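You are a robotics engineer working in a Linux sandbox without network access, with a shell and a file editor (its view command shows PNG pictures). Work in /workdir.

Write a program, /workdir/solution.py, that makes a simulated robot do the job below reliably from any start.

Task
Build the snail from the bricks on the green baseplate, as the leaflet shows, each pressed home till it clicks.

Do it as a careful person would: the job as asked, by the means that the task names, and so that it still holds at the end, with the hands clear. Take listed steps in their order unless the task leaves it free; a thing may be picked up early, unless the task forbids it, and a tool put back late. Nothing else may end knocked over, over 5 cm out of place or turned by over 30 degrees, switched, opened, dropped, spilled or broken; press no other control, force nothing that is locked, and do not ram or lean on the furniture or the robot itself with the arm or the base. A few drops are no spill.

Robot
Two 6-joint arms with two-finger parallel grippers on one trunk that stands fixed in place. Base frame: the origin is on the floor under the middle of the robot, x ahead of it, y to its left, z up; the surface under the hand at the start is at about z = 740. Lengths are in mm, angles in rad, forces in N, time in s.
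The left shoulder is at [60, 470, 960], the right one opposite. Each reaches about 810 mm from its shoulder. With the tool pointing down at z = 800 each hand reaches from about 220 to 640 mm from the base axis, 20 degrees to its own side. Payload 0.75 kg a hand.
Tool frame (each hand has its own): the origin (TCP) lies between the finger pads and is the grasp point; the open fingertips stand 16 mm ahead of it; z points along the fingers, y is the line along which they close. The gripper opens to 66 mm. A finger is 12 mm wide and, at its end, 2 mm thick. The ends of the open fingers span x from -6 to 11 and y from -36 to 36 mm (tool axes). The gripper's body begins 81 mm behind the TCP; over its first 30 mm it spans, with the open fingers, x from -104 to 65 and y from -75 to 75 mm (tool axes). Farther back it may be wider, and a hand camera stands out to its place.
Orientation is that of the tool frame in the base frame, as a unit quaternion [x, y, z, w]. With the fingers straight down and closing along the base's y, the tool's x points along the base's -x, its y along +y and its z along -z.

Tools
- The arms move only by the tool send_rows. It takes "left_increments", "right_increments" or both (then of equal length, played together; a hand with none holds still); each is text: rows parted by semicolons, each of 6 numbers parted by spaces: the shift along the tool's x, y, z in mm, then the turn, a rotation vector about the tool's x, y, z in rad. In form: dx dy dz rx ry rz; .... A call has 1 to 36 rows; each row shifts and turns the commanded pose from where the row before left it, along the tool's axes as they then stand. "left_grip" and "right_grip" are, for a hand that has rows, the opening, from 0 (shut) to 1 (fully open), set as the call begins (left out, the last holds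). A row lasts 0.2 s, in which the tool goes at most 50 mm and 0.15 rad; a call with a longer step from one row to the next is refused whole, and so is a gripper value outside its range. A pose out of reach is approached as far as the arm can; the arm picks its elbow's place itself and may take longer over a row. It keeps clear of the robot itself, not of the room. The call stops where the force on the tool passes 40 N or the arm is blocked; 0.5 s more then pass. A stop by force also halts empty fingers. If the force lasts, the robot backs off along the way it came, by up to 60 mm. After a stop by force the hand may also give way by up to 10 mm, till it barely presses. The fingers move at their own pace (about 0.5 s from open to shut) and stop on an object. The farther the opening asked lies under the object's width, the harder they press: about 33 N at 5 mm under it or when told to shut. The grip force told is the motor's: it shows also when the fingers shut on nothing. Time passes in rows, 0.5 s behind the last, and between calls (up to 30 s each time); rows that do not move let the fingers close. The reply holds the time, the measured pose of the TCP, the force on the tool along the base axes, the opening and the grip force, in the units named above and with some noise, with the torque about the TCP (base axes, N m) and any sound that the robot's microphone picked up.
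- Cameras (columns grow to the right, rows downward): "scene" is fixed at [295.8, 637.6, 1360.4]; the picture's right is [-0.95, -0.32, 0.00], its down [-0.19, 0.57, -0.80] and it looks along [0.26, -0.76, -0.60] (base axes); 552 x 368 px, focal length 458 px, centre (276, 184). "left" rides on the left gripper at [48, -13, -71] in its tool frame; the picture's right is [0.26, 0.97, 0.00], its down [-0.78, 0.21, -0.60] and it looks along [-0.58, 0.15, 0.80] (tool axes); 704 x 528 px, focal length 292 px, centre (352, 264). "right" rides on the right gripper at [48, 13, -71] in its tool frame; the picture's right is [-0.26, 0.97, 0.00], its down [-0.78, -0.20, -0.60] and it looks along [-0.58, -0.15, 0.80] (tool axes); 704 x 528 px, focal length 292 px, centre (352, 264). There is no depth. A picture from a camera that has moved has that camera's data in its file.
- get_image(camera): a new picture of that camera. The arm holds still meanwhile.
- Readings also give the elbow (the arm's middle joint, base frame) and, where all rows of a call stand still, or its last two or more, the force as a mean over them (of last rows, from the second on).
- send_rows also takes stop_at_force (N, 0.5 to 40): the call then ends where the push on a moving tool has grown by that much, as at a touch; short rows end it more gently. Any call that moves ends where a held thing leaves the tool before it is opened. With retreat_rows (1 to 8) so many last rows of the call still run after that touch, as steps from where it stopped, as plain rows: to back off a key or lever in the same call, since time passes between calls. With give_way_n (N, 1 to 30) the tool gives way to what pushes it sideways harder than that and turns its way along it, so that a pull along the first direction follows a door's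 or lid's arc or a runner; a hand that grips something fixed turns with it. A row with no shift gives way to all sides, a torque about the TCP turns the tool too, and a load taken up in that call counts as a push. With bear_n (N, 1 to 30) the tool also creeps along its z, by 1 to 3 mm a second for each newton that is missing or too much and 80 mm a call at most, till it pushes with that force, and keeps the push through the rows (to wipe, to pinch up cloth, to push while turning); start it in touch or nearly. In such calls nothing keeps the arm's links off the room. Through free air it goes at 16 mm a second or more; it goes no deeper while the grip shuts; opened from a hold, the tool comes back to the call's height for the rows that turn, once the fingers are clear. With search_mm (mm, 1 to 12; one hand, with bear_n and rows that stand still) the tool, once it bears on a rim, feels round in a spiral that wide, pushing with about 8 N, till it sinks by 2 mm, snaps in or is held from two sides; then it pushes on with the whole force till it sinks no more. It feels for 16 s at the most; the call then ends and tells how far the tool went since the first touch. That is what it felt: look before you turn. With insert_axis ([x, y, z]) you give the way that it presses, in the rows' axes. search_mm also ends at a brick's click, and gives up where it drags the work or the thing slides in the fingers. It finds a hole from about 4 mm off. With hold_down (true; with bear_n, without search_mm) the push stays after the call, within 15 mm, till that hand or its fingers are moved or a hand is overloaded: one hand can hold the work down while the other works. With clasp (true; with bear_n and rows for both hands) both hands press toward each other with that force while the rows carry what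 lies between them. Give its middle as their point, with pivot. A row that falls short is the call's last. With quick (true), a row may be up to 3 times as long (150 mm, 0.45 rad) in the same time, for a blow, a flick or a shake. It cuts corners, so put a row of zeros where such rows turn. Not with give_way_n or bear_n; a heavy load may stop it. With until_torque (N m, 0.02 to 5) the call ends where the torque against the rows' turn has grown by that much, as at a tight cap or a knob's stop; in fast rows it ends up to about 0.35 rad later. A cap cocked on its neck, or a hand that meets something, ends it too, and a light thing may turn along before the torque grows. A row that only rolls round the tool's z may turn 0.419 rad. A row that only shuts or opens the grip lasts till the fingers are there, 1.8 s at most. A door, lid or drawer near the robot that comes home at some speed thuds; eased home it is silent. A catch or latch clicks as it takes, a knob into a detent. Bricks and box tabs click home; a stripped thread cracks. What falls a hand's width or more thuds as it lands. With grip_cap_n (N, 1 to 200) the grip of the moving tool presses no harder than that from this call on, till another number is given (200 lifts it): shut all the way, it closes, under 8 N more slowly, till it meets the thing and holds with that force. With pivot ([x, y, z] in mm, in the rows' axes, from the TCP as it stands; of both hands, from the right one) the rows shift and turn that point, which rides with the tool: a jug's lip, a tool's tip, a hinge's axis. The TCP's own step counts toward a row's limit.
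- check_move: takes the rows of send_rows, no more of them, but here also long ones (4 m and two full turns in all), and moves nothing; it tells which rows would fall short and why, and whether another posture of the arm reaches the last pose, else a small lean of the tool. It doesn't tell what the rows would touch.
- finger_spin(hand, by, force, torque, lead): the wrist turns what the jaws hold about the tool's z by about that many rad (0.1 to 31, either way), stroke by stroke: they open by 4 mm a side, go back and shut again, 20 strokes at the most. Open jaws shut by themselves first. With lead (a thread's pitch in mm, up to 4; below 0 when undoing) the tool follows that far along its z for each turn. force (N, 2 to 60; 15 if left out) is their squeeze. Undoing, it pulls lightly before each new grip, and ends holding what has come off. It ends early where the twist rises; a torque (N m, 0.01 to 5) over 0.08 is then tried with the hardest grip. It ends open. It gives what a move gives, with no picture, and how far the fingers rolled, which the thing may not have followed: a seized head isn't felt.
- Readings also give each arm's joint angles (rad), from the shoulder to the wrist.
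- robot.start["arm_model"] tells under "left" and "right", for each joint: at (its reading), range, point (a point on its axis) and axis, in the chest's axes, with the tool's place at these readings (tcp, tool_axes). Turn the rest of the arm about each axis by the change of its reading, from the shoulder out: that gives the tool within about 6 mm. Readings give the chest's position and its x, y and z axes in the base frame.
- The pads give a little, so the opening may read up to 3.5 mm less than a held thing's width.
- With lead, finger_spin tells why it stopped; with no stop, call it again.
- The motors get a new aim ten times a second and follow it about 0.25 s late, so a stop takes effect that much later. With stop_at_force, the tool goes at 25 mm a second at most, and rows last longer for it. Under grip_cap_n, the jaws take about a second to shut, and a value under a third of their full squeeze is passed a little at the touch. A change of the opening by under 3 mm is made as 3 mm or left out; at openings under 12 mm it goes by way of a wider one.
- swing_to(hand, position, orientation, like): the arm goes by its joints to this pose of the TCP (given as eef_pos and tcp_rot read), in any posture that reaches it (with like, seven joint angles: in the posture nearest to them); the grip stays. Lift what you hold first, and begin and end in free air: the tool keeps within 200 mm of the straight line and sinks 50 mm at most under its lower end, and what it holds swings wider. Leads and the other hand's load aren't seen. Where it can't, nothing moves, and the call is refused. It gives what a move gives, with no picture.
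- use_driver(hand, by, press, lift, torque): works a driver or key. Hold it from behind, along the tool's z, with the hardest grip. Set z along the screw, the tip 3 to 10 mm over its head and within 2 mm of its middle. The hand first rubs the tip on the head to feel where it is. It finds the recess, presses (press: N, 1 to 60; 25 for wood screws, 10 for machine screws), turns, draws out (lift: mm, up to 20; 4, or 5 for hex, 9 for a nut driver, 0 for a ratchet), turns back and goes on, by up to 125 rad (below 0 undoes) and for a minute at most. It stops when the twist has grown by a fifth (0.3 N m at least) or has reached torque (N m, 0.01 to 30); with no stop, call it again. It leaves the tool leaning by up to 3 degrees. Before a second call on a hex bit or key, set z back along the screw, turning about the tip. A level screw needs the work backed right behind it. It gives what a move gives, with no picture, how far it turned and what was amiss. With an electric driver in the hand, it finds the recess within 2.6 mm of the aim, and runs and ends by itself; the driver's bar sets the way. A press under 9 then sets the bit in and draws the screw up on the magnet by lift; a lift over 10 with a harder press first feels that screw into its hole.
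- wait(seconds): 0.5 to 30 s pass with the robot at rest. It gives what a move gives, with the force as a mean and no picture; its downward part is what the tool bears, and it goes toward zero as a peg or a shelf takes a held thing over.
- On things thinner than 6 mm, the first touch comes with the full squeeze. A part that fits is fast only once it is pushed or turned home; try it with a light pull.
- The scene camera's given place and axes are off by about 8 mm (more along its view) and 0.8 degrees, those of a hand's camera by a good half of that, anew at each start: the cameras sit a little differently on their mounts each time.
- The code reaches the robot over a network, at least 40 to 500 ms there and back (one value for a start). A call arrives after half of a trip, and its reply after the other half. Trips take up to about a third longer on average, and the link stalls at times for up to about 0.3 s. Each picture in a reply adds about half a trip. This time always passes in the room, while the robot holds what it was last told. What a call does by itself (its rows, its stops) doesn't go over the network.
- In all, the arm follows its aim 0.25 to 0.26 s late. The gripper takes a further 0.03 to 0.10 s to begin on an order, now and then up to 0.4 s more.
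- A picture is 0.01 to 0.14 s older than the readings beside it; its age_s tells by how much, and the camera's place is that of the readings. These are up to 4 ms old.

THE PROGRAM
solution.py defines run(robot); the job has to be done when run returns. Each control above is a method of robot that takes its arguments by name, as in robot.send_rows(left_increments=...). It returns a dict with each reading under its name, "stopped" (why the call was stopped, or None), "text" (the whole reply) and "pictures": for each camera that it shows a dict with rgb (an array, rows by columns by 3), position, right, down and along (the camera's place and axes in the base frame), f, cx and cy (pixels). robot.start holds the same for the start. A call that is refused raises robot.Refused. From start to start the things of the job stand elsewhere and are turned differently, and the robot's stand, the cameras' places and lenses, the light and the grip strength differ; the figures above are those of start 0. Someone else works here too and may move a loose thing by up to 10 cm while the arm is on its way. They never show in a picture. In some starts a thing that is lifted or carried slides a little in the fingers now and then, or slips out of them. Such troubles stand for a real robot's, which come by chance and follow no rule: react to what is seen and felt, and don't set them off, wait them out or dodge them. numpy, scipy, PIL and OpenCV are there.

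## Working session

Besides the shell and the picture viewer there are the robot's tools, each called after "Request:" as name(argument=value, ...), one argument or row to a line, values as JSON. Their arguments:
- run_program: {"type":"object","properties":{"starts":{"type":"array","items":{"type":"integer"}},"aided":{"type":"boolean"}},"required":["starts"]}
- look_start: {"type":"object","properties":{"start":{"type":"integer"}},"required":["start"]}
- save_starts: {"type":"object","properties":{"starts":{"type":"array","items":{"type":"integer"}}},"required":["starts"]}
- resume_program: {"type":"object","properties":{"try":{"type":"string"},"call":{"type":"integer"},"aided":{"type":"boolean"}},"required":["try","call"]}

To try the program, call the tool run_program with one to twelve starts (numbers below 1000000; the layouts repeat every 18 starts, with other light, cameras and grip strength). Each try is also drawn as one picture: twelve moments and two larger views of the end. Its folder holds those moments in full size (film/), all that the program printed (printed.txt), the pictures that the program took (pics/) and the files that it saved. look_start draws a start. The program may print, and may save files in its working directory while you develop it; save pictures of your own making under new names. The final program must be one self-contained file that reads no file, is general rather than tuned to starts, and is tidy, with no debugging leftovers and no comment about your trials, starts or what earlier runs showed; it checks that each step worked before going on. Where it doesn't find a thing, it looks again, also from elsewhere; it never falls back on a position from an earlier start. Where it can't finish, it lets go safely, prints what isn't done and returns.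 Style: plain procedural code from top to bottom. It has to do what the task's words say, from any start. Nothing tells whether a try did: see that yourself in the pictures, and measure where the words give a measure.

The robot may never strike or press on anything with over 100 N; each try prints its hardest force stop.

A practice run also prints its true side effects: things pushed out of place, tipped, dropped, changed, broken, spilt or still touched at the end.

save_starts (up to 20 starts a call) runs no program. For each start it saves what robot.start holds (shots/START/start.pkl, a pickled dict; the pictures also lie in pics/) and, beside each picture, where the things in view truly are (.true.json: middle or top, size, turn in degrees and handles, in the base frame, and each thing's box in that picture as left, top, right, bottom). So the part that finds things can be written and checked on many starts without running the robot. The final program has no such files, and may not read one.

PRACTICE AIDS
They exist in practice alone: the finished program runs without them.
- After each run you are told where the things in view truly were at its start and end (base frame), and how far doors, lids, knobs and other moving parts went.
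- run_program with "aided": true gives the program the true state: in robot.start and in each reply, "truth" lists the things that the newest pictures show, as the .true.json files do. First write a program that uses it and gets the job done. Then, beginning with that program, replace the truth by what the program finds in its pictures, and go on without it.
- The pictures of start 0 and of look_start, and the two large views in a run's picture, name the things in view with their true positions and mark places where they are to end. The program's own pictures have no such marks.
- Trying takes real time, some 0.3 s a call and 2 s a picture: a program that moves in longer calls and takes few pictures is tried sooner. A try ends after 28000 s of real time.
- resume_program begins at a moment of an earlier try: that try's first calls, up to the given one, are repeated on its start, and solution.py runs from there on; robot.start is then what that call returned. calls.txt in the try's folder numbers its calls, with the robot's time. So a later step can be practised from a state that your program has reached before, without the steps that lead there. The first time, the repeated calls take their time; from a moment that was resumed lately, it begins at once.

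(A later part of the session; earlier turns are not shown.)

```bash
cd /workdir && cat p1_model.py p3_arm.py
```

```text
"""Build the brick snail on the green baseplate.

Both hand cameras survey the table. The right hand draws the baseplate to where it
reaches all of it, and builds; the left hand passes it the bricks that lie too far.
Bricks are found by fitting their edges in the pictures. Each is set on its studs,
looked at, pressed till it clicks and looked at again.

Poses are 4 x 4 matrices; lengths are in mm, angles in rad and forces in N.
"""
import cv2
import numpy as np
from numpy.linalg import inv, norm
from scipy.optimize import least_squares
from scipy.spatial.transform import Rotation

# ---------------------------------------------------------------- the job

TABLE = 740.0
PITCH, BRICK, THIN, PLAY = 16.0, 19.2, 6.4, 0.25
STUD_RADIUS, STUD_BORE, STUD_HEIGHT = 4.53, 3.0, 4.12
ROUND_RADIUS, SLOPE_LIP = 7.55, 7.0

# Studs along, studs across and height.
SIZES = {
    'base': (12, 6, THIN), '2x4': (4, 2, BRICK), '2x3': (3, 2, BRICK),
    '2x2': (2, 2, BRICK), 'slope': (2, 2, BRICK), 'plate': (2, 2, THIN),
    'round': (1, 1, BRICK),
}

# The leaflet's order: colour, kind, the column and row of the piece's middle, its
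# height over the baseplate, and whether it is turned round to slope to the tail.
LEAFLET = [
    ('yellow', 'slope', 0.5, 2.5, 0, True),
    ('yellow', '2x4', 3.5, 2.5, 0, False),
    ('yellow', '2x4', 7.5, 2.5, 0, False),
    ('red', '2x3', 2, 2.5, BRICK, False),
    ('red', '2x3', 5, 2.5, BRICK, False),
    ('yellow', '2x2', 8.5, 2.5, BRICK, False),
    ('red', '2x2', 1.5, 2.5, 2 * BRICK, False),
    ('white', '2x2', 3.5, 2.5, 2 * BRICK, False),
    ('blue', '2x2', 5.5, 2.5, 2 * BRICK, False),
    ('yellow', '2x3', 9, 2.5, 2 * BRICK, False),
    ('red', 'slope', 1.5, 2.5, 3 * BRICK, True),
    ('blue', '2x2', 3.5, 2.5, 3 * BRICK, False),
    ('blue', 'slope', 5.5, 2.5, 3 * BRICK, False),
    ('blue', 'plate', 3.5, 2.5, 4 * BRICK, False),
    ('yellow', 'plate', 9.5, 2.5, 3 * BRICK, False),
    ('black', 'round', 9, 3, 3 * BRICK + THIN, False),
    ('black', 'round', 9, 2, 3 * BRICK + THIN, False),
]

# ---------------------------------------------------------------- the hand

TIP = 16.0
FINGER_CORNERS = np.array([[7, -34.4, TIP], [7, 34.4, TIP]])
# Sections of a finger in tool axes: z, x from and to, and y from and to beyond the opening.
FINGER = np.array([[TIP, -6, 7, 0.8, 3], [-39, -14, 18, 3, 25], [-54, -16, 31, 6, 36],
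                   [-75, -20, 31, 10, 40]])
# What a joint's aim leads it by at rest, and what friction adds either way.
SAG = np.array([0.7, -25, -8, 0, 6, 2]) / 1000
FRICTION = np.array([2.8, 19, 6, 2.7, 4.3, 2.8]) / 1000
# Stiffness of the shoulder and the elbow, in N mm per rad.
SHOULDER_STIFFNESS, ELBOW_STIFFNESS = 220e3, 315e3

# All that is known of the robot and the table.
world = {}


class Setback(Exception):
    """A step did not work; the job is taken up again from what is then seen."""


# ---------------------------------------------------------------- poses

SAME = np.eye(4)


def frame(rotation=SAME[:3, :3], position=(0, 0, 0)):
    pose = np.eye(4)
    pose[:3, :3] = rotation
    pose[:3, 3] = position
    return pose


def turn(vector):
    return Rotation.from_rotvec(vector).as_matrix()


def flat(x, y, z, yaw=0.0):
    return frame(turn([0, 0, yaw]), [x, y, z])


def moved(step):
    """The pose made of a shift and a rotation vector."""
    return frame(turn(step[3:]), step[:3])


def step_of(pose):
    return np.r_[pose[:3, 3], Rotation.from_matrix(pose[:3, :3]).as_rotvec()]


def gap(start, end):
    """Shift and rotation vector from one pose to another, in base axes."""
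    return step_of(frame(end[:3, :3] @ start[:3, :3].T, end[:3, 3] - start[:3, 3]))


def apply(pose, points):
    return points @ pose[:3, :3].T + pose[:3, 3]


def raised(pose, height):
    return flat(0, 0, height) @ pose


def yaw_of(pose):
    return np.arctan2(pose[1, 0], pose[0, 0])


def wrapped(angle):
    return (angle + np.pi) % (2 * np.pi) - np.pi


def pointing(position, yaw, lean=0.0):
    """A tool that points down, or forward by lean, with its camera facing along yaw."""
    return frame(turn([0, 0, yaw]) @ turn([0, -lean, 0]) @ np.diag([-1, 1, -1]), position)


def span(reach, step):
    count = round(reach / step)
    return np.arange(-count, count + 1) * step


def grid(xs, ys, zs=(0,), angles=(0,), axis=2):
    """All combinations of these shifts and of turns about one axis, as poses."""
    x, y, z, angle = (values.ravel() for values in np.meshgrid(xs, ys, zs, angles))
    poses = np.tile(SAME, (len(x), 1, 1))
    i, j = (axis + 1) % 3, (axis + 2) % 3
    poses[:, i, i] = poses[:, j, j] = np.cos(angle)
    poses[:, j, i], poses[:, i, j] = np.sin(angle), -np.sin(angle)
    poses[:, :3, 3] = np.c_[x, y, z]
    return poses


# ---------------------------------------------------------------- shapes

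def rings(centres, radius, count):
    """Points on level circles, with their tangents and outward directions."""
    angle = (np.arange(count) + 0.5) * 2 * np.pi / count
    outward = np.tile(np.c_[np.cos(angle), np.sin(angle), 0 * angle], (len(centres), 1))
    points = np.repeat(centres, count, axis=0) + radius * outward
    return points, np.cross([0, 0, 1], outward), outward


def make_shape(kind):
    """Faces, edges and studs of a piece, from the middle of its underside."""
    columns, rows, height = SIZES[kind]
    a, b = columns * PITCH / 2 - PLAY, rows * PITCH / 2 - PLAY
    if kind == 'round':
        a = b = ROUND_RADIUS
    studs = np.array([[(i - (columns - 1) / 2) * PITCH, (j - (rows - 1) / 2) * PITCH, height]
                      for i in range(1 if kind == 'slope' else columns) for j in range(rows)])
    front = [(a, 0, SLOPE_LIP), (0, 0, height)] if kind == 'slope' else [(a, 0, height)]
    profile = np.array([(-a, 0, 0), (a, 0, 0), *front, (-a, 0, height)])
    following = np.roll(profile, -1, axis=0)
    normals = np.cross([0, 1, 0], following - profile)
    normals /= norm(normals, axis=1)[:, None]
    planes = np.r_[np.c_[normals, (normals * profile).sum(1)], [[0, 1, 0, b], [0, -1, 0, b]]]
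    side, count, edges = np.array([0, b, 0]), len(profile), []
    for i, (here, there) in enumerate(zip(profile, following)):
        edges += [(here - side, here + side, i, (i - 1) % count),
                  (here + side, there + side, i, count),
                  (here - side, there - side, i, count + 1)]
    corners = np.r_[profile + side, profile - side]
    if kind == 'round':
        corners = rings(np.array([[0, 0, 0], [0, 0, height]]), a, 12)[0]
    hull = np.r_[corners, rings(studs + [0, 0, STUD_HEIGHT], STUD_RADIUS, 8)[0]]
    alike = {'slope': 1, 'round': 12}.get(kind, 4 if a == b else 2)
    return dict(kind=kind, a=a, b=b, height=height, top=height + STUD_HEIGHT, studs=studs,
                planes=planes, edges=edges, hull=hull, alike=alike,
                radius=norm(corners[:, :2], axis=1).max())


SHAPES = {kind: make_shape(kind) for kind in SIZES}
PIECES = [dict(colour=colour, shape=SHAPES[kind],
               place=flat((column - 5.5) * PITCH, (row - 2.5) * PITCH, THIN + level, np.pi * back))
          for colour, kind, column, row, level, back in LEAFLET]


def alike_poses(shape, pose):
    """The poses in which a piece looks the same."""
    return [pose @ flat(0, 0, 0, 2 * np.pi * k / shape['alike']) for k in range(shape['alike'])]


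def distance_to(shape, pose, points):
    """From each point to the box round a piece; below zero inside it."""
    middle = np.array([0, 0, shape['top'] / 2])
    beyond = np.abs(apply(inv(pose), points) - middle) - [shape['a'], shape['b'], middle[2]]
    return norm(beyond.clip(0), axis=1) + beyond.max(1).clip(None, 0)


def outline(shape, eye):
    """Points on the edges that face the eye, and the edges' directions."""
    points, tangents = [], []

    def add_line(start, end):
        length = norm(end - start)
        count = max(2, int(length / 2))
        points.append(start + np.outer((np.arange(count) + 0.5) / count, end - start))
        tangents.append(np.tile((end - start) / length, (count, 1)))

    def add_rings(centres, radius, count, near_half=False):
        point, tangent, outward = rings(centres, radius, count)
        keep = ((eye - point) * outward).sum(1) > (0 if near_half else -np.inf)
        points.append(point[keep])
        tangents.append(tangent[keep])

    if shape['kind'] == 'round':
        add_rings(shape['studs'], ROUND_RADIUS, 32)
        add_rings(np.zeros((1, 3)), ROUND_RADIUS, 32, near_half=True)
        spread = np.arccos(min(1, ROUND_RADIUS / norm(eye[:2])))
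        for angle in np.arctan2(eye[1], eye[0]) + np.array([-spread, spread]):
            foot = ROUND_RADIUS * np.array([np.cos(angle), np.sin(angle), 0])
            add_line(foot, foot + [0, 0, shape['height']])
    else:
        facing = shape['planes'][:, :3] @ eye > shape['planes'][:, 3]
        for start, end, i, j in shape['edges']:
            if facing[i] or facing[j]:
                add_line(start, end)
    for radius in (STUD_RADIUS, STUD_BORE):
        add_rings(shape['studs'] + [0, 0, STUD_HEIGHT], radius, 16)
    add_rings(shape['studs'], STUD_RADIUS, 16, near_half=True)
    return np.vstack(points), np.vstack(tangents)


def cylinders_hide(feet, radius, height, points, rays):
    offset, rays = points[:, None] - feet, rays[:, None]
    a = (rays[..., :2] ** 2).sum(-1) + 1e-9
    b = (offset[..., :2] * rays[..., :2]).sum(-1)
    root = np.sqrt((b * b - a * ((offset[..., :2] ** 2).sum(-1) - (radius - 0.05) ** 2)).clip(0))
    low, high = -offset[..., 2] / rays[..., 2], (height - 0.05 - offset[..., 2]) / rays[..., 2]
    enter = np.maximum((-b - root) / a, np.minimum(low, high)).clip(0)
    leave = np.minimum((-b + root) / a, np.maximum(low, high)).clip(None, 1)
    return (leave > enter).any(1)


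def hides(shape, points, eye):
    """Which of the points the piece hides from the eye; all in the piece's axes."""
    rays = eye - points
    if shape['kind'] == 'round':
        hidden = cylinders_hide(np.zeros((1, 3)), ROUND_RADIUS, shape['height'], points, rays)
    else:
        normals = shape['planes'][:, :3].T
        rate = rays @ normals
        crossing = (shape['planes'][:, 3] - 0.05 - points @ normals) / (rate + 1e-9)
        enter = np.where(rate < 0, crossing, 0).max(1).clip(0)
        hidden = enter < np.where(rate >= 0, crossing, 1).min(1).clip(None, 1)
    return hidden | cylinders_hide(shape['studs'], STUD_RADIUS, STUD_HEIGHT, points, rays)


def finger_section(section, width, side):
    z, back, front, inner, outer = section
    return [[x, side * (width / 2 + y), z] for x in (back, (back + front) / 2, front)
            for y in (inner, outer)]


def hand_points(width):
    """Points on the fingers, the camera and the gripper's body, in tool axes."""
    points = []
    for z in (TIP, 10, 4, -3, -10, -20, -30, -42, -54, -68):
        section = [np.interp(-z, -FINGER[:, 0], column) for column in FINGER.T]
        points += finger_section(section, width, 1) + finger_section(section, width, -1)
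    camera = grid([30, 50, 72], span(36, 18), [-60])[:, :3, 3]
    body = grid(np.linspace(-104, 65, 9), span(75, 25), [-81])[:, :3, 3]
    return np.r_[points, camera, body]


# ---------------------------------------------------------------- the arms

JOINTS = [0, 1, 3, 4, 5, 6]
WAIST, SHOULDER, ELBOW, ROLL, WRIST, SPIN = range(6)


def make_arm(start, name):
    """An arm's state: its chain, joint angles as read and as aimed, and its camera's mount."""
    model, chest = start['arm_model'][name], np.array(start['chest position'])
    at, limits, point, axis = (np.array(model[key], float)[JOINTS]
                               for key in ('at', 'range', 'point', 'axis'))
    u, _, vt = np.linalg.svd(np.array(model['tool_axes']).T)
    arm = dict(name=name, side=1 if name == 'left' else -1, at=at, limits=limits,
               point=point + chest, axis=axis / norm(axis, axis=1)[:, None],
               home=frame(u @ vt, model['tcp'] + chest), error=np.zeros(6), lag=SAG.copy(),
               way=np.zeros(6), shift=np.zeros(3), held=None, corners=None, parked=False)
    arm['hand_length'] = norm(arm['home'][:3, 3] - arm['point'][WRIST])
    take_reading(arm, start)
    arm['aim'] = arm['q'] + SAG
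    mount = inv(forward(arm, arm['q'])[0]) @ camera_pose(start['pictures'][name])
    arm['given_mount'] = arm['mount'] = frame(mount[:3, :3], [48, -13 * arm['side'], -71])
    return arm


def relocate(arm, shift):
    """Move an arm's model, so that both arms agree on where things are."""
    arm['home'] = flat(*shift) @ arm['home']
    for key in ('point', 'position', 'shift'):
        arm[key] = arm[key] + shift


def forward(arm, q):
    """The tool's pose and Jacobian at these joint angles."""
    pose, axes, points = SAME, np.zeros((6, 3)), np.zeros((6, 3))
    for j, rotation in enumerate(turn(arm['axis'] * (q - arm['at'])[:, None])):
        axes[j], points[j] = pose[:3, :3] @ arm['axis'][j], apply(pose, arm['point'][j])
        pose = pose @ frame(rotation, arm['point'][j] - rotation @ arm['point'][j])
    pose = pose @ arm['home']
    return pose, np.r_[np.cross(axes, pose[:3, 3] - points).T, axes.T]


def solve(arm, goal, q):
    """Joint angles near q that give this pose; else None."""
    for _ in range(30):
        pose, jacobian = forward(arm, q)
        miss = gap(pose, goal)
        if np.abs(miss * [1, 1, 1, 200, 200, 200]).max() < 0.01:
            return q
        step = np.linalg.lstsq(jacobian, miss, rcond=None)[0]
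        q = q + step * min(1, 0.4 / np.abs(step).max())
    return None


def tool(arm):
    """Where the tool truly is, going by the calibration."""
    return forward(arm, arm['q'] + arm['error'])[0]


def outward(arm, point):
    """Direction from the shoulder to a point, as an angle about the vertical."""
    return np.arctan2(*(point[:2] - arm['point'][SHOULDER][:2])[::-1])


def stretch(arm, pose):
    """Distance from the shoulder to the wrist."""
    return norm(pose[:3, 3] - arm['hand_length'] * pose[:3, 2] - arm['point'][SHOULDER])


def posture(arm, pose):
    """Joint readings for a pose, elbow up and away from the limits; else None."""
    if stretch(arm, pose) > 598:
        return None
    waist = outward(arm, pose[:3, 3] - arm['hand_length'] * pose[:3, 2])
    spin = wrapped(waist - yaw_of(pose) - np.pi)
    q = solve(arm, pose, np.array([waist, 0.7, 1.2, 0, 1.1, spin]))
    if q is None:
        return None
    q = wrapped(q - arm['error'])
    free = (q > arm['limits'][:, 0] + 0.04) & (q < arm['limits'][:, 1] - 0.04)
    return q if free.all() and q[WRIST] > 0.2 and abs(q[ROLL]) < 1.5 else None


def within_reach(arm, pose):
    """The pose, drawn toward the shoulder as far as is needed."""
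    angle = outward(arm, pose[:3, 3])
    while stretch(arm, pose) > 592 and norm(pose[:2, 3] - arm['point'][SHOULDER][:2]) > 300:
        pose = flat(-3 * np.cos(angle), -3 * np.sin(angle), 0) @ pose
    return pose


def take_reading(arm, reply):
    name = arm['name']
    pose = frame(Rotation.from_quat(reply[name + '_tcp_rot']).as_matrix(),
                 reply[name + '_eef_pos'] + arm['shift'])
    coarse = np.array(reply[name + '_joint angles'])[JOINTS]
    fine = solve(arm, pose, coarse)
    arm.update(q=coarse if fine is None else fine, position=pose[:3, 3],
               width=reply[name + '_gripper_width'])
    listen(reply)


def listen(reply):
    if 'click' in reply.get('text', ''):
        world['clicked'] = True
    note_reply(reply)


def anchor(arm):
    """Give the aim as a whole pose, since it drifts over many increments."""
    pose = forward(arm, arm['aim'])[0]
    take_reading(arm, world['robot'].swing_to(
        hand=arm['name'], position=(pose[:3, 3] - arm['shift']).tolist(),
        orientation=Rotation.from_matrix(pose[:3, :3]).as_quat().tolist(),
        like=np.insert(arm['aim'], 2, 0).tolist()))


def send(arm, aims, grip=None, rest=1):
    """Take the arm through these joint aims. Returns False if the move was stopped."""
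    rows, last = [], forward(arm, arm['aim'])[0]
    for before, after in zip([arm['aim'], *aims], aims):
        step = step_of(inv(last) @ forward(arm, after)[0])
        count = int(max(norm(step[:3]) / 44, norm(step[3:]) / 0.135)) + 1
        for aim in np.linspace(before, after, count + 1)[1:]:
            pose = forward(arm, aim)[0]
            rows.append(step_of(inv(last) @ pose))
            last = pose
    rows += [np.zeros(6)] * rest
    for first in range(0, len(rows), 36):
        text = '; '.join(' '.join('%.5f' % value for value in row) for row in rows[first:first + 36])
        order = {arm['name'] + '_increments': text}
        if grip is not None:
            order[arm['name'] + '_grip'] = min(1.0, grip / 66)
        reply = world['robot'].send_rows(**order)
        take_reading(arm, reply)
        if reply['stopped']:
            arm.update(aim=arm['q'].copy(), way=np.zeros(6))
            return False
    if len(aims):
        arm['aim'] = aims[-1].copy()
    return True


def set_grip(arm, width):
    send(arm, [], grip=width, rest=5)


def glide(arm, *goals, step=28, grip=None, touching=False):
    """Move in straight lines through the goals, leading each joint by its sag and friction."""
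    start, last, way, aims = arm['q'], arm['q'], arm['way'], []
    for goal in goals:
        end = posture(arm, goal)
        if end is None:
            raise Setback('a pose is out of reach')
        here, there = forward(arm, start)[0][:3, 3], forward(arm, end)[0][:3, 3]
        change = end - start
        turning = np.abs(change[[WAIST, ROLL, SPIN]]).sum() + abs(change[[SHOULDER, ELBOW, WRIST]].sum())
        count = int(max(norm(there - here) / step, turning / 0.12)) + 1
        for share in np.arange(1, count + 1) / count:
            q = start + share * change
            straight = solve(arm, frame(forward(arm, q)[0][:3, :3], here + share * (there - here)), q)
            if straight is not None and straight[ELBOW] > 0.1 and np.abs(straight - q).max() < 0.6:
                q = straight
            moving = np.abs(q - last) > 0.001
            way, last = np.where(moving, np.sign(q - last), way), np.where(moving, q, last)
            aims.append(q + arm['lag'] + FRICTION * way)
        start = end
    arm.update(way=way, parked=False)
    if not send(arm, aims, grip):
        raise Setback('the arm was stopped')
    if not touching:
        lag = (arm['lag'] + arm['aim'] - arm['q'] - FRICTION * way) / 2
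        arm['lag'] = lag.clip(SAG - 0.02, SAG + 0.02)


def swing_shoulder(arm, rise, force=0.0):
    """Raise or lower the tool by the shoulder alone, so that friction holds the other joints."""
    lever = -forward(arm, arm['q'])[1][2, SHOULDER]
    arm['way'][SHOULDER] = -1 if rise > 0 else 1
    aim = arm['aim'].copy()
    aim[SHOULDER] = ((arm['q'] + arm['lag'] + FRICTION * arm['way'])[SHOULDER]
                     - rise / lever + force * lever / SHOULDER_STIFFNESS)
    return send(arm, np.linspace(arm['aim'], aim, 4)[1:], rest=2)


def bear(arm, resting, force):
    """Push straight down by this force more than the resting aim does."""
    levers = -forward(arm, arm['q'])[1][2]
    aim = resting.copy()
    aim[SHOULDER] += force * levers[SHOULDER] / SHOULDER_STIFFNESS
    aim[ELBOW] += force * levers[ELBOW] / ELBOW_STIFFNESS
    return send(arm, np.linspace(arm['aim'], aim, 4)[1:], rest=2)


def landing_miss(arm, goal):
    """How far the tool is over the goal, and by what it would miss it if the shoulder sank."""
    pose, jacobian = forward(arm, arm['q'] + arm['error'])
    miss = gap(pose, goal)
    return -miss[2], miss - jacobian[:, SHOULDER] / jacobian[2, SHOULDER] * miss[2]


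def nudge(arm, goal, radius):
    """Inch the waist and wrist till the shoulder alone would land the tool on the goal."""
    joints = [WAIST, WRIST, SPIN]
    for count in range(24):
        height, miss = landing_miss(arm, goal)
        if norm(miss[:2]) + 0.5 * radius * abs(miss[5]) < 0.45 + 0.012 * count or height < 1:
            break
        jacobian = forward(arm, arm['q'] + arm['error'])[1][[0, 1, 5]][:, joints]
        change = np.linalg.solve(jacobian, miss[[0, 1, 5]])
        change *= np.abs(change) * [450, 200, radius] > [0.2, 0.25, 0.15]
        way = np.where(change == 0, arm['way'][joints], np.sign(change))
        aim = arm['aim'].copy()
        aim[joints] += 0.7 * change + 0.5 * FRICTION[joints] * (way - arm['way'][joints])
        arm['way'][joints] = way
        if not send(arm, [aim]):
            raise Setback('the arm was stopped')
    note('nudge', count, 'h', height, 'miss', miss[:2], np.degrees(miss[3:]))


# ---------------------------------------------------------------- the hand cameras

def look(arm):
    """A new picture from the hand's camera, with the camera's pose."""
    reply = world['robot'].get_image(camera=arm['name'])
    listen(reply)
    picture = reply['pictures'][arm['name']]
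    rotation = camera_pose(picture)[:3, :3] @ arm['given_mount'][:3, :3].T
    q = solve(arm, frame(rotation, arm['position']), arm['q'])
    if q is not None:
        arm['q'] = q
    view = dict(make_view(picture), q=arm['q'], width=arm['width'])
    note_look(arm, view)
    return placed_view(arm, view)


def placed_view(arm, view):
    """The view with the pose and the finger mask that the present calibration gives."""
    view['pose'] = forward(arm, view['q'] + arm['error'])[0] @ arm['mount']
    view['mask'] = finger_mask(view, arm['mount'], 18 if arm['mount'] is arm['given_mount'] else 3)
    return view


def calibrate(arm, sightings):
    """Fit the joints' errors and the camera's mount to the fingertips and to sightings
    (view, pose in the camera's axes, information) of the resting baseplate.

    Returns the baseplate's pose, or None if the sightings disagree.
    """
    first = sightings[0][0]['pose'] @ sightings[0][1]
    spread = np.r_[0.005, 0.012, 0.012, 0.025, 0.025, 0.08, 5, 5, 7, [0.007] * 3, 100, 100, 3, 1]
    floor = np.diag([0.4] * 3 + [0.002] * 3) ** 2
    weights = [np.linalg.cholesky(inv(30 * inv(information) + floor)).T
               for _, _, information in sightings]

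    def model(x):
        x = x * spread
        base = flat(first[0, 3] + x[12], first[1, 3] + x[13], TABLE + x[14], yaw_of(first) + x[15])
        return x[:6], moved(x[6:12]) @ arm['given_mount'], base

    def misses(x):
        error, mount, base = model(x)
        tips = project(sightings[0][0], apply(inv(mount), FINGER_CORNERS)) - arm['corners']
        return np.concatenate([x, tips.ravel()] + [
            weight @ step_of(inv(forward(arm, view['q'] + error)[0] @ mount @ local) @ base)
            for (view, local, _), weight in zip(sightings, weights)])

    result = least_squares(misses, np.zeros(16), loss='soft_l1')
    note('calibrate', arm['name'], len(sightings), 'cost', result.cost, np.degrees(result.x[:6] * spread[:6]), result.x[6:9] * spread[6:9], model(result.x)[2][:3, 3])
    if result.cost > 15 + 2.5 * len(sightings):
        return None
    arm['error'], arm['mount'], base = model(result.x)
    return base
```

```bash
cd /workdir && cat p2_sight.py dbg.py
```

```text
# ---------------------------------------------------------------- pictures

def camera_pose(picture):
    u, _, vt = np.linalg.svd(np.c_[picture['right'], picture['down'], picture['along']])
    return frame(u @ vt, picture['position'])


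def blur(image, sigma):
    return cv2.GaussianBlur(image, (0, 0), sigma)


def morph(mask, operation, size):
    disc = cv2.getStructuringElement(cv2.MORPH_ELLIPSE, (size, size))
    return cv2.morphologyEx(mask.astype(np.uint8), operation, disc) > 0


def make_view(picture):
    """A picture with its gradients; the root evens out edges in light and shade."""
    image = blur(np.sqrt(picture['rgb'].astype(np.float32) + 8) * 16, 0.7)
    return dict(rgb=picture['rgb'], image=image, f=picture['f'],
                centre=np.array([picture['cx'], picture['cy']]) - 0.5)


def gradients(image):
    return cv2.Sobel(image, -1, 1, 0) / 8, cv2.Sobel(image, -1, 0, 1) / 8


def project(view, points):
    """Pixels of points given in the camera's axes."""
    return view['f'] * points[:, :2] / points[:, 2:].clip(3) + view['centre']


def pixels(view, points):
    """Pixel indices of points in the base frame, and which of them are in sight."""
    local = apply(inv(view['pose']), points)
    uv = project(view, local)
    seen = (local[:, 2] > 20) & (uv > 4).all(1) & (uv < np.array(view['mask'].shape[::-1]) - 5).all(1)
    u, v = np.where(seen[:, None], uv, 0).round().astype(int).T
    return (v, u), seen & ~view['mask'][v, u]


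def on_plane(view, uv, pose, z):
    """Where the pixels' rays meet the plane at height z in the axes of pose."""
    camera = inv(pose) @ view['pose']
    rays = np.c_[(uv - view['centre']) / view['f'], np.ones(len(uv))] @ camera[:3, :3].T
    return camera[:3, 3] + rays * (z - camera[2, 3]) / rays[:, 2:].clip(None, -0.02)


def seen_from_above(view, image, corner, scale, size):
    """The image as it falls on the level plane through corner; zero where it is hidden."""
    lens = np.r_[np.c_[view['f'] * np.eye(2), view['centre']], [[0, 0, 1]]]
    plane = np.c_[SAME[:, :2] / scale, np.r_[corner, 1]]
    matrix = lens @ inv(view['pose'])[:3] @ plane
    flags = cv2.INTER_LINEAR | cv2.WARP_INVERSE_MAP
    j, i = np.mgrid[:size[1], :size[0]]
    seen = cv2.warpPerspective(np.float32(~view['mask']), matrix, size, flags=flags) > 0.99
    seen &= matrix[2, 0] * i + matrix[2, 1] * j + matrix[2, 2] > 20
    return cv2.warpPerspective(np.float32(image), matrix, size, flags=flags), seen


def covered_by(view, points):
    """The pixels in the hull of points given in the camera's axes."""
    mask = np.zeros(view['rgb'].shape[:2], np.uint8)
    uv = project(view, points).round().clip(-4000, 4000).astype(np.int32)
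    cv2.fillConvexPoly(mask, cv2.convexHull(uv), 1)
    return mask > 0


def silhouette(view, shape, pose):
    return covered_by(view, apply(inv(view['pose']) @ pose, shape['hull']))


def finger_mask(view, mount, margin):
    mask = np.zeros(view['rgb'].shape[:2], bool)
    for side in (-1, 1):
        sections = [finger_section(section, view['width'], side) for section in FINGER]
        for lower, upper in zip(sections, sections[1:]):
            mask |= covered_by(view, apply(inv(mount), np.array(lower + upper)))
    return morph(mask, cv2.MORPH_DILATE, 2 * margin + 1)


def finger_corners(views, mount):
    """Pixels of the open fingertips, which are all that stays dark in every view."""
    brightest = np.max([view['rgb'].max(2) for view in views], axis=0)
    found = []
    for corner in FINGER_CORNERS:
        onward = corner + [1, -np.sign(corner[1]), 0]
        near, far = project(views[0], apply(inv(mount), np.array([corner, onward])))
        u0, v0 = near.astype(int) - 50
        patch = cv2.resize(brightest[v0:v0 + 100, u0:u0 + 100], None, fx=3, fy=3,
                           interpolation=cv2.INTER_CUBIC)
        level, _ = cv2.threshold(patch, 0, 1, cv2.THRESH_OTSU)
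        dark = morph(patch < level, cv2.MORPH_OPEN, 3)
        v, u = np.nonzero(largest_part(dark))
        uv = (np.c_[u, v] + 0.5) / 3 - 0.5 + [u0, v0]
        found.append(uv[np.argmax(uv @ (far - near))])
    return np.array(found)


def largest_part(mask):
    count, labels, stats, _ = cv2.connectedComponentsWithStats(mask.astype(np.uint8), connectivity=4)
    return labels == 1 + np.argmax(stats[1:, cv2.CC_STAT_AREA]) if count > 1 else mask


def surfaces(view):
    """Masks of the bare table and of each colour, judged against the table's own tint."""
    gx, gy = gradients(view['image'])
    edge = np.sqrt((blur(gx, 0.7) ** 2 + blur(gy, 0.7) ** 2).sum(2))
    rgb, clear = blur(np.float32(view['rgb']), 1) + 4, ~view['mask']
    calm = clear & (edge < 3) & (rgb.max(2) < 1.8 * rgb.min(2)) & (rgb.max(2) > 50)
    table = largest_part(morph(calm, cv2.MORPH_OPEN, 5))
    tint = np.median(rgb[table if table.any() else clear], axis=0)
    hue, saturation, value = cv2.split(cv2.cvtColor(np.float32(rgb / tint), cv2.COLOR_RGB2HSV))
    black = clear & (value < 0.33) & (saturation < 0.5)
    vivid = clear & ~black & (saturation > 0.2)
    pale = ~morph(vivid | black | ~clear, cv2.MORPH_DILATE, 7)
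    white = morph(morph(pale & (edge > 4.5), cv2.MORPH_CLOSE, 13) & pale, cv2.MORPH_OPEN, 13)
    return dict(table=table & ~vivid, pale=pale, black=black, white=white,
                yellow=vivid & (hue > 15) & (hue < 70), green=vivid & (hue > 80) & (hue < 180),
                blue=vivid & (hue > 190) & (hue < 270), red=vivid & ((hue < 15) | (hue > 300)))


# ---------------------------------------------------------------- fitting shapes to edges

def visible_edges(view, pose, parts, others):
    """Edge points of the parts (shape, place in pose) that nothing hides, and their directions."""
    eye = view['pose'][:3, 3]
    points, tangents = [], []
    for shape, place in parts:
        point, tangent = outline(shape, apply(inv(pose @ place), eye))
        points.append(apply(place, point))
        tangents.append(tangent @ place[:3, :3].T)
    points, tangents = np.vstack(points), np.vstack(tangents)
    seen = pixels(view, apply(pose, points))[1]
    for shape, where in [*others, *((shape, pose @ place) for shape, place in parts[::-1])]:
        back = inv(where)
        seen[seen] = ~hides(shape, apply(back @ pose, points[seen]), apply(back, eye))
    return points[seen], tangents[seen]


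def edge_normals(view, pose, points, tangents):
    """The edge points in the camera's axes, their pixels and the edges' normals there."""
    relative = inv(view['pose']) @ pose
    local = apply(relative, points)
    uv = project(view, local)
    along = project(view, apply(relative, points + 0.1 * tangents)) - uv
    along /= norm(along, axis=1)[:, None] + 1e-9
    return local, uv, np.c_[-along[:, 1], along[:, 0]]


def edge_field(view, sigma):
    """The direction of the picture's edges, as a vector at twice their angle."""
    if sigma not in view:
        gx, gy = gradients(view['image'])
        xx, yy, xy = (blur((a * b).sum(2), sigma) for a, b in ((gx, gx), (gy, gy), (gx, gy)))
        view[sigma] = np.dstack([xx - yy, 2 * xy]) * (~view['mask'] / (xx + yy + 6))[..., None]
    return view[sigma]


def seek(view, pose, parts, moves, others=(), sigma=1.5, most=400):
    """The best of the moves from pose, its match with the edges (-1 to 1) and their number."""
    points, tangents = visible_edges(view, pose, parts, others)
    count = len(points)
    if count < 20:
        return pose, 0.0, count
    some = np.linspace(0, count - 1, min(count, most)).astype(int)
    nx, ny = edge_normals(view, pose, points[some], tangents[some])[2].T
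    wanted = np.float32(np.c_[nx * nx - ny * ny, 2 * nx * ny])
    tried = np.float32(inv(view['pose']) @ pose @ moves)
    local = tried[:, :3, :3] @ np.float32(points[some].T) + tried[:, :3, 3:]
    scale = np.float32(view['f']) / local[:, 2].clip(1)
    u, v = (local[:, k] * scale + np.float32(view['centre'][k]) for k in (0, 1))
    match = (cv2.remap(edge_field(view, sigma), u, v, cv2.INTER_LINEAR) * wanted).sum(2).mean(1)
    return pose @ moves[np.argmax(match)], float(match.max()), count


def rate(view, pose, parts, others=()):
    """How well the parts match at this pose, and the weight of that evidence."""
    _, match, count = seek(view, pose, parts, SAME[None], others, 0.8, 3000)
    return match, (match - 0.35) * count


def edges_nearby(view, uv, normals, reach):
    """Offsets along each normal, with the strength of the edge found at each."""
    offsets = np.arange(-reach - 1, reach + 1.01, 0.5)
    xy = np.float32(uv[:, None] + normals[:, None] * offsets[:, None])
    profile = cv2.remap(view['image'], xy[..., 0], xy[..., 1], cv2.INTER_CUBIC,
                        borderMode=cv2.BORDER_REPLICATE)
    slope = norm(profile[:, 2:] - profile[:, :-2], axis=2)
    before, here, after = slope[:, :-2], slope[:, 1:-1], slope[:, 2:]
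    peak = (here >= before) & (here > after)
    refined = 0.25 * (before - after) / np.minimum(before - 2 * here + after, -1e-6)
    return offsets[2:-2] + refined * peak, here * peak


def fit(view, start, parts, others=(), slack=(3, 0.02), widths=(2.5, 1.5, 1, 0.8)):
    """Draw the parts onto the picture's edges. Returns the pose and its information matrix."""
    pose, information = start, np.zeros((6, 6))
    prior = np.diag(np.repeat(slack, 3) ** -2.0)
    for width in widths:
        points, tangents = visible_edges(view, pose, parts, others)
        if len(points) < 10:
            break
        for _ in range(2):
            local, uv, normals = edge_normals(view, pose, points, tangents)
            offsets, strength = edges_nearby(view, uv, normals, 2.5 * width + 1)
            push = np.c_[normals, -(normals * local[:, :2]).sum(1) / local[:, 2]]
            push = view['f'] / local[:, 2:] * push @ (inv(view['pose']) @ pose)[:3, :3]
            jacobian = np.c_[push, np.cross(points, push)]
            strayed, step = step_of(inv(start) @ pose), np.zeros(6)
            for _ in range(4):
                miss = (offsets - (jacobian @ step)[:, None]) / width
                weights = strength ** 2 * np.exp(-0.5 * miss ** 2)
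                total = weights.sum(1)
                target = (weights * offsets).sum(1) / (total + 1e-9)
                weighted = jacobian.T * (total / (total + 30) / (8 * width ** 2))
                information = weighted @ jacobian
                step = np.linalg.solve(information + prior, weighted @ target - prior @ strayed)
            pose = pose @ moved(step)
    return pose, information


# ---------------------------------------------------------------- finding the baseplate

def stud_tops(view, z):
    """Points at height z round which the picture shows a stud's ring."""
    scale, size = 1.5, 990
    corner = np.r_[view['pose'][:2, 3] + 100 * view['pose'][:2, 2] - size / scale / 2, z]
    image, seen = seen_from_above(view, view['image'], corner, scale, (size, size))
    gx, gy = gradients(image)
    xx, yy, xy = (gx * gx).sum(2), (gy * gy).sum(2), (gx * gy).sum(2)
    weight = seen / (xx + yy + 4)
    v, u = np.mgrid[-8:9, -8:9]
    band = np.abs(np.hypot(u, v) / scale - 3.7) < 1.3
    kernel = band / band.sum() * np.exp(2j * np.arctan2(v, u))
    response = (cv2.filter2D((xx - yy) * weight, -1, kernel.real)
                + cv2.filter2D(2 * xy * weight, -1, kernel.imag))
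    peaks = seen & (response > 0.25) & (response == cv2.dilate(response, np.ones((15, 15))))
    j, i = np.nonzero(peaks)
    return corner + np.c_[i, j, 0 * i] / scale


def stud_lattice(view, green):
    """The lattice of studs on green: its pose and the cells with a stud; else None."""
    top = SHAPES['base']['top']
    studs = stud_tops(view, TABLE + top)
    index, seen = pixels(view, studs)
    studs = studs[seen & morph(green, cv2.MORPH_DILATE, 15)[index]]
    if len(studs) < 10:
        return None
    apart = (studs[:, None, :2] - studs[:, :2]) @ [1, 1j]
    cross = ((np.abs(np.abs(apart) - PITCH) < 1.8) * np.exp(4j * np.angle(apart))).sum(1)
    order = np.abs((np.abs(apart) < 36) @ cross) * (np.abs(cross) > 2.5)
    if order.max() < 15:
        return None
    seed = flat(*studs[order.argmax(), :2], TABLE, np.angle(cross[order.argmax()]) / 4)
    uv = project(view, apply(inv(view['pose']), studs))
    units, change = np.array([5, 5, 10, 0.03, 0.03, 0.1]), np.zeros(6)

    def placed(change):
        return on_plane(view, uv, seed @ moved(change * units), top)[:, :2]

    for radius in (26, 40, 60, 90, 130, 220, 220):
        points = placed(change)
        cells = np.round(points / PITCH)
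        use = (norm(points - PITCH * cells, axis=1) < 3) & (norm(points, axis=1) < radius)
        change = least_squares(lambda x: np.r_[2 * (placed(x) - PITCH * cells)[use].ravel(), x],
                               change, loss='soft_l1').x
    return seed @ moved(change * units), cells[use].astype(int)


def find_baseplate(view):
    """The baseplate's pose, up to half a turn, if the picture leaves no doubt; else None."""
    surface = surfaces(view)
    found = stud_lattice(view, surface['green'])
    if found is None:
        return None
    lattice, cells = found
    i, j = np.mgrid[-14:15, -14:15]
    evidence = np.zeros(i.size)
    for dx, dy in ((-5, -5), (-5, 5), (5, -5), (5, 5)):
        points = np.c_[i.ravel() * PITCH + dx, j.ravel() * PITCH + dy, np.full(i.size, THIN)]
        index, seen = pixels(view, apply(lattice, points))
        evidence += seen * (1.0 * surface['green'][index] - surface['pale'][index]) / 4
    evidence = evidence.reshape(i.shape)
    evidence[cells[:, 0] + 14, cells[:, 1] + 14] = 1
    options = sorted((evidence[a:a + n, b:b + m].sum(), a, b, n, m) for n, m in ((12, 6), (6, 12))
                     for a in range(15 - n, 15) for b in range(15 - m, 15))
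    score, a, b, n, m = options[-1]
    if score < 15 or score - options[-2][0] < 1:
        return None
    middle = (np.array([a + (n - 1) / 2, b + (m - 1) / 2]) - 14) * PITCH
    return lattice @ flat(*middle, 0, 0 if n > m else np.pi / 2)


def track(view, pose, parts, others=()):
    """The pose of the baseplate and what is built on it, sought near pose, and its match."""
    near = grid(span(9, 1), span(9, 1), angles=span(0.06, 0.015))
    pose = fit(view, seek(view, pose, parts, near, others)[0], parts, others)[0]
    for _ in range(6):
        options = [pose @ flat(x, y, 0) for x, y in
                   ((0, 0), (PITCH, 0), (-PITCH, 0), (0, PITCH), (0, -PITCH))]
        ratings = np.array([rate(view, option, parts, others) for option in options])
        best = ratings[:, 1].argmax()
        if best == 0:
            break
        pose = fit(view, options[best], parts, others)[0]
    return pose, ratings[best, 0]


# ---------------------------------------------------------------- finding loose bricks

def best_upright_pose(view, shape, middle, reach):
    """The pose in which the shape best matches the edges round a point of the table."""
    parts, sigma = [(shape, SAME)], 1.5 if norm(middle - view['pose'][:3, 3]) > 200 else 3.0
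    shifts = grid(span(reach[0], 2), span(reach[1], 2))
    tries = []
    for yaw in np.arange(0, 2 * np.pi / shape['alike'], np.pi / 24):
        spin = flat(0, 0, 0, yaw)
        pose = flat(middle[0], middle[1], TABLE) @ spin
        tries.append(seek(view, pose, parts, spin.T @ shifts @ spin, sigma=sigma, most=200))
    pose = max(tries, key=lambda found: found[1])[0]
    return fit(view, pose, parts, slack=(2, 0.015), widths=(2 * sigma, 2, 1.2, 0.8))[0]


def identify(view, colour, blob):
    """The upright piece that best explains a patch of colour; else None."""
    v, u = np.nonzero(blob)
    points, eye = on_plane(view, np.c_[u, v], SAME, TABLE + 12), view['pose'][:3, 3]
    ray = points.mean(0) - eye
    area = len(u) * (ray @ view['pose'][:3, 2] / view['f']) ** 2
    if (norm(ray) > min(400, -2 * ray[2]) or np.ptp(points, axis=0).max() > 150
            or area < (70 if colour == 'black' else 300)):
        return None
    options = []
    for kind in sorted({kind for its_colour, kind, *_ in LEAFLET if its_colour == colour}):
        shape = SHAPES[kind]
        pose = best_upright_pose(view, shape, points.mean(0), (np.ptp(points, axis=0) / 2 - shape['b']).clip(8))
        match, evidence = rate(view, pose, [(shape, SAME)])
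        area = silhouette(view, shape, pose) & ~view['mask']
        filled = (area & blob).sum() / max(1, area.sum())
        whole = pixels(view, apply(pose, outline(shape, apply(inv(pose), eye))[0]))[1].mean()
        if match > 0.5 and filled > 0.5:
            options.append(dict(colour=colour, shape=shape, pose=pose, match=match, whole=whole,
                                evidence=evidence * filled ** 2, grade=whole ** 4 / norm(ray)))
    best = max(options, key=lambda option: option['evidence'], default=None)
    return best if best and best['whole'] > 0.8 else None


def find_bricks(view, surface, ignored):
    """All upright pieces in the picture, outside the ignored pixels."""
    found = []
    for colour in ('yellow', 'red', 'blue', 'black', 'white'):
        mask = morph(surface[colour] & ~ignored, cv2.MORPH_CLOSE, 13 if colour in ('black', 'white') else 5)
        for _ in range(2):
            count, labels = cv2.connectedComponents(np.uint8(morph(mask, cv2.MORPH_OPEN, 3)))
            mask = np.zeros_like(mask)
            for blob in (labels == k for k in range(1, count)):
                brick = identify(view, colour, blob)
                if brick:
                    area = morph(silhouette(view, brick['shape'], brick['pose']), cv2.MORPH_DILATE, 7)
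                    around = morph(area, cv2.MORPH_DILATE, 25) & ~area & ~view['mask']
                    if surface['table'][around].sum() > 0.15 * around.sum():
                        found.append(brick)
                    ignored = ignored | area
                    mask |= blob & ~ignored
    return found




# ---- development only
import time as _time
_D = dict(t=0.0, n=0, calls=0, looks=0, states=[], t0=_time.time())
def _fmt(a):
    if isinstance(a, (float, np.floating)): return '%.2f' % a
    if isinstance(a, np.ndarray): return '[' + ' '.join('%.1f' % v for v in a.ravel()) + ']'
    return str(a)
def note(*a): print('%6.0f c%d' % (_D['t'], _D['calls']), *map(_fmt, a), file=open('out.txt', 'a'))
def note_reply(r):
    _D['t'] = r.get('time_s', _D['t']); _D['calls'] += 1; _D['reply'] = r
    extra = [l for l in r.get('text', '').split('\n') if l and not l.startswith(('left_', 'right_', 'time_s', 'chest', 'stops so far', 'truth')) and 'joints allow' not in l]
    extra = [l for l in extra if l != 'taken']
    if _D['calls'] > 2 and (extra or r.get('stopped')): note('   >>', str(extra)[:260])
def _show(T): return np.r_[T[:3, 3], Rotation.from_matrix(T[:3, :3]).as_euler('xyz', degrees=True)]
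def _draw(view, items, name):
    s = 1.5; img = cv2.resize(view['rgb'][..., ::-1], None, fx=s, fy=s, interpolation=cv2.INTER_CUBIC)
    for pose, parts, others, col in items:
        P, _ = visible_edges(view, pose, parts, others)
        for u, v in project(view, apply(inv(view['pose']) @ pose, P)):
            cv2.circle(img, (int(((u+.5)*s-.5)*16), int(((v+.5)*s-.5)*16)), 10, col, -1, cv2.LINE_AA, 4)
    cv2.imwrite('d_%03d_%s.jpg' % (_D['n'], name), img, [1, 80]); _D['n'] += 1
def note_work(arm, view, piece, pose, others=()):
    m = rate(view, pose, [(piece['shape'], SAME)], others)[0]
    held = _show(frame(np.diag([-1, 1, -1])) @ arm['held']['place'])[[0, 1, 2, 4]] if arm['held'] else 'left'
    note('   d%d k%d rel' % (_D['n'], _D['looks'] - 1), _show(inv(world['base'] @ piece['place']) @ pose), 'base', _show(world['base'])[[0, 1, 2, 5]], 'held', held, rate(view, world['base'], built_parts(), [(piece['shape'], pose)])[0], m, 'SLID' if _D.pop('slid', 0) else '')
    _draw(view, [(world['base'], built_parts(), [(piece['shape'], pose)], (255, 0, 255)), (pose, [(piece['shape'], SAME)], others, (255, 255, 0))], 'p%d' % len(world['built']))
def note_loose():
    note('loose', len(world['loose']), '; '.join('%s %s %.0f,%.0f' % (b['colour'], b['shape']['kind'], *b['pose'][:2, 3]) for b in sorted(world['loose'], key=lambda b: b['colour'])), 'base', _show(world['base'])[[0, 1, 5]])
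def note_map():
    im = np.dstack([world['bare']*120, world['room'].clip(0, 60)*4, world['beyond'].clip(0, 60)*4]).astype(np.uint8)
    im = cv2.resize(im, None, fx=3, fy=3, interpolation=cv2.INTER_NEAREST)
    for shape, pose in obstacles():
        cv2.polylines(im, [cv2.convexHull(((apply(pose, shape['hull'])[:, :2]-MAP_CORNER[:2])/MAP_CELL*3+1).astype(np.int32))], True, (255, 255, 255))
    cv2.imwrite('map.png', im)

def note_slid(flag): _D['slid'] = flag
def note_force(force): _D['force'] = force
def note_look(arm, view):
    import pickle
    w = {k: v for k, v in world.items() if k not in ('robot', 'bare', 'room', 'beyond', 'built')}
    strip = lambda b: dict(b, shape=b['shape']['kind'])
    w['loose'] = [strip(b) for b in w['loose']]
    for n in ('left', 'right'): w[n] = dict(w[n], held=w[n]['held'] and strip(w[n]['held']), given=w[n]['mount'] is w[n]['given_mount'])
    with open('states.pkl', 'ab') as f: pickle.dump(dict(world=w, nbuilt=len(world['built']), arm=arm['name'], t=_D['t'], q=view['q'], width=view['width'], truth=_D['reply'].get('truth')), f)
    _D['looks'] += 1
_run = run
def run(robot):
    try: _run(robot)
    finally: note('END real', _time.time() - _D['t0'], 'cpu', _time.process_time(), 'looks', _D['looks'])
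```

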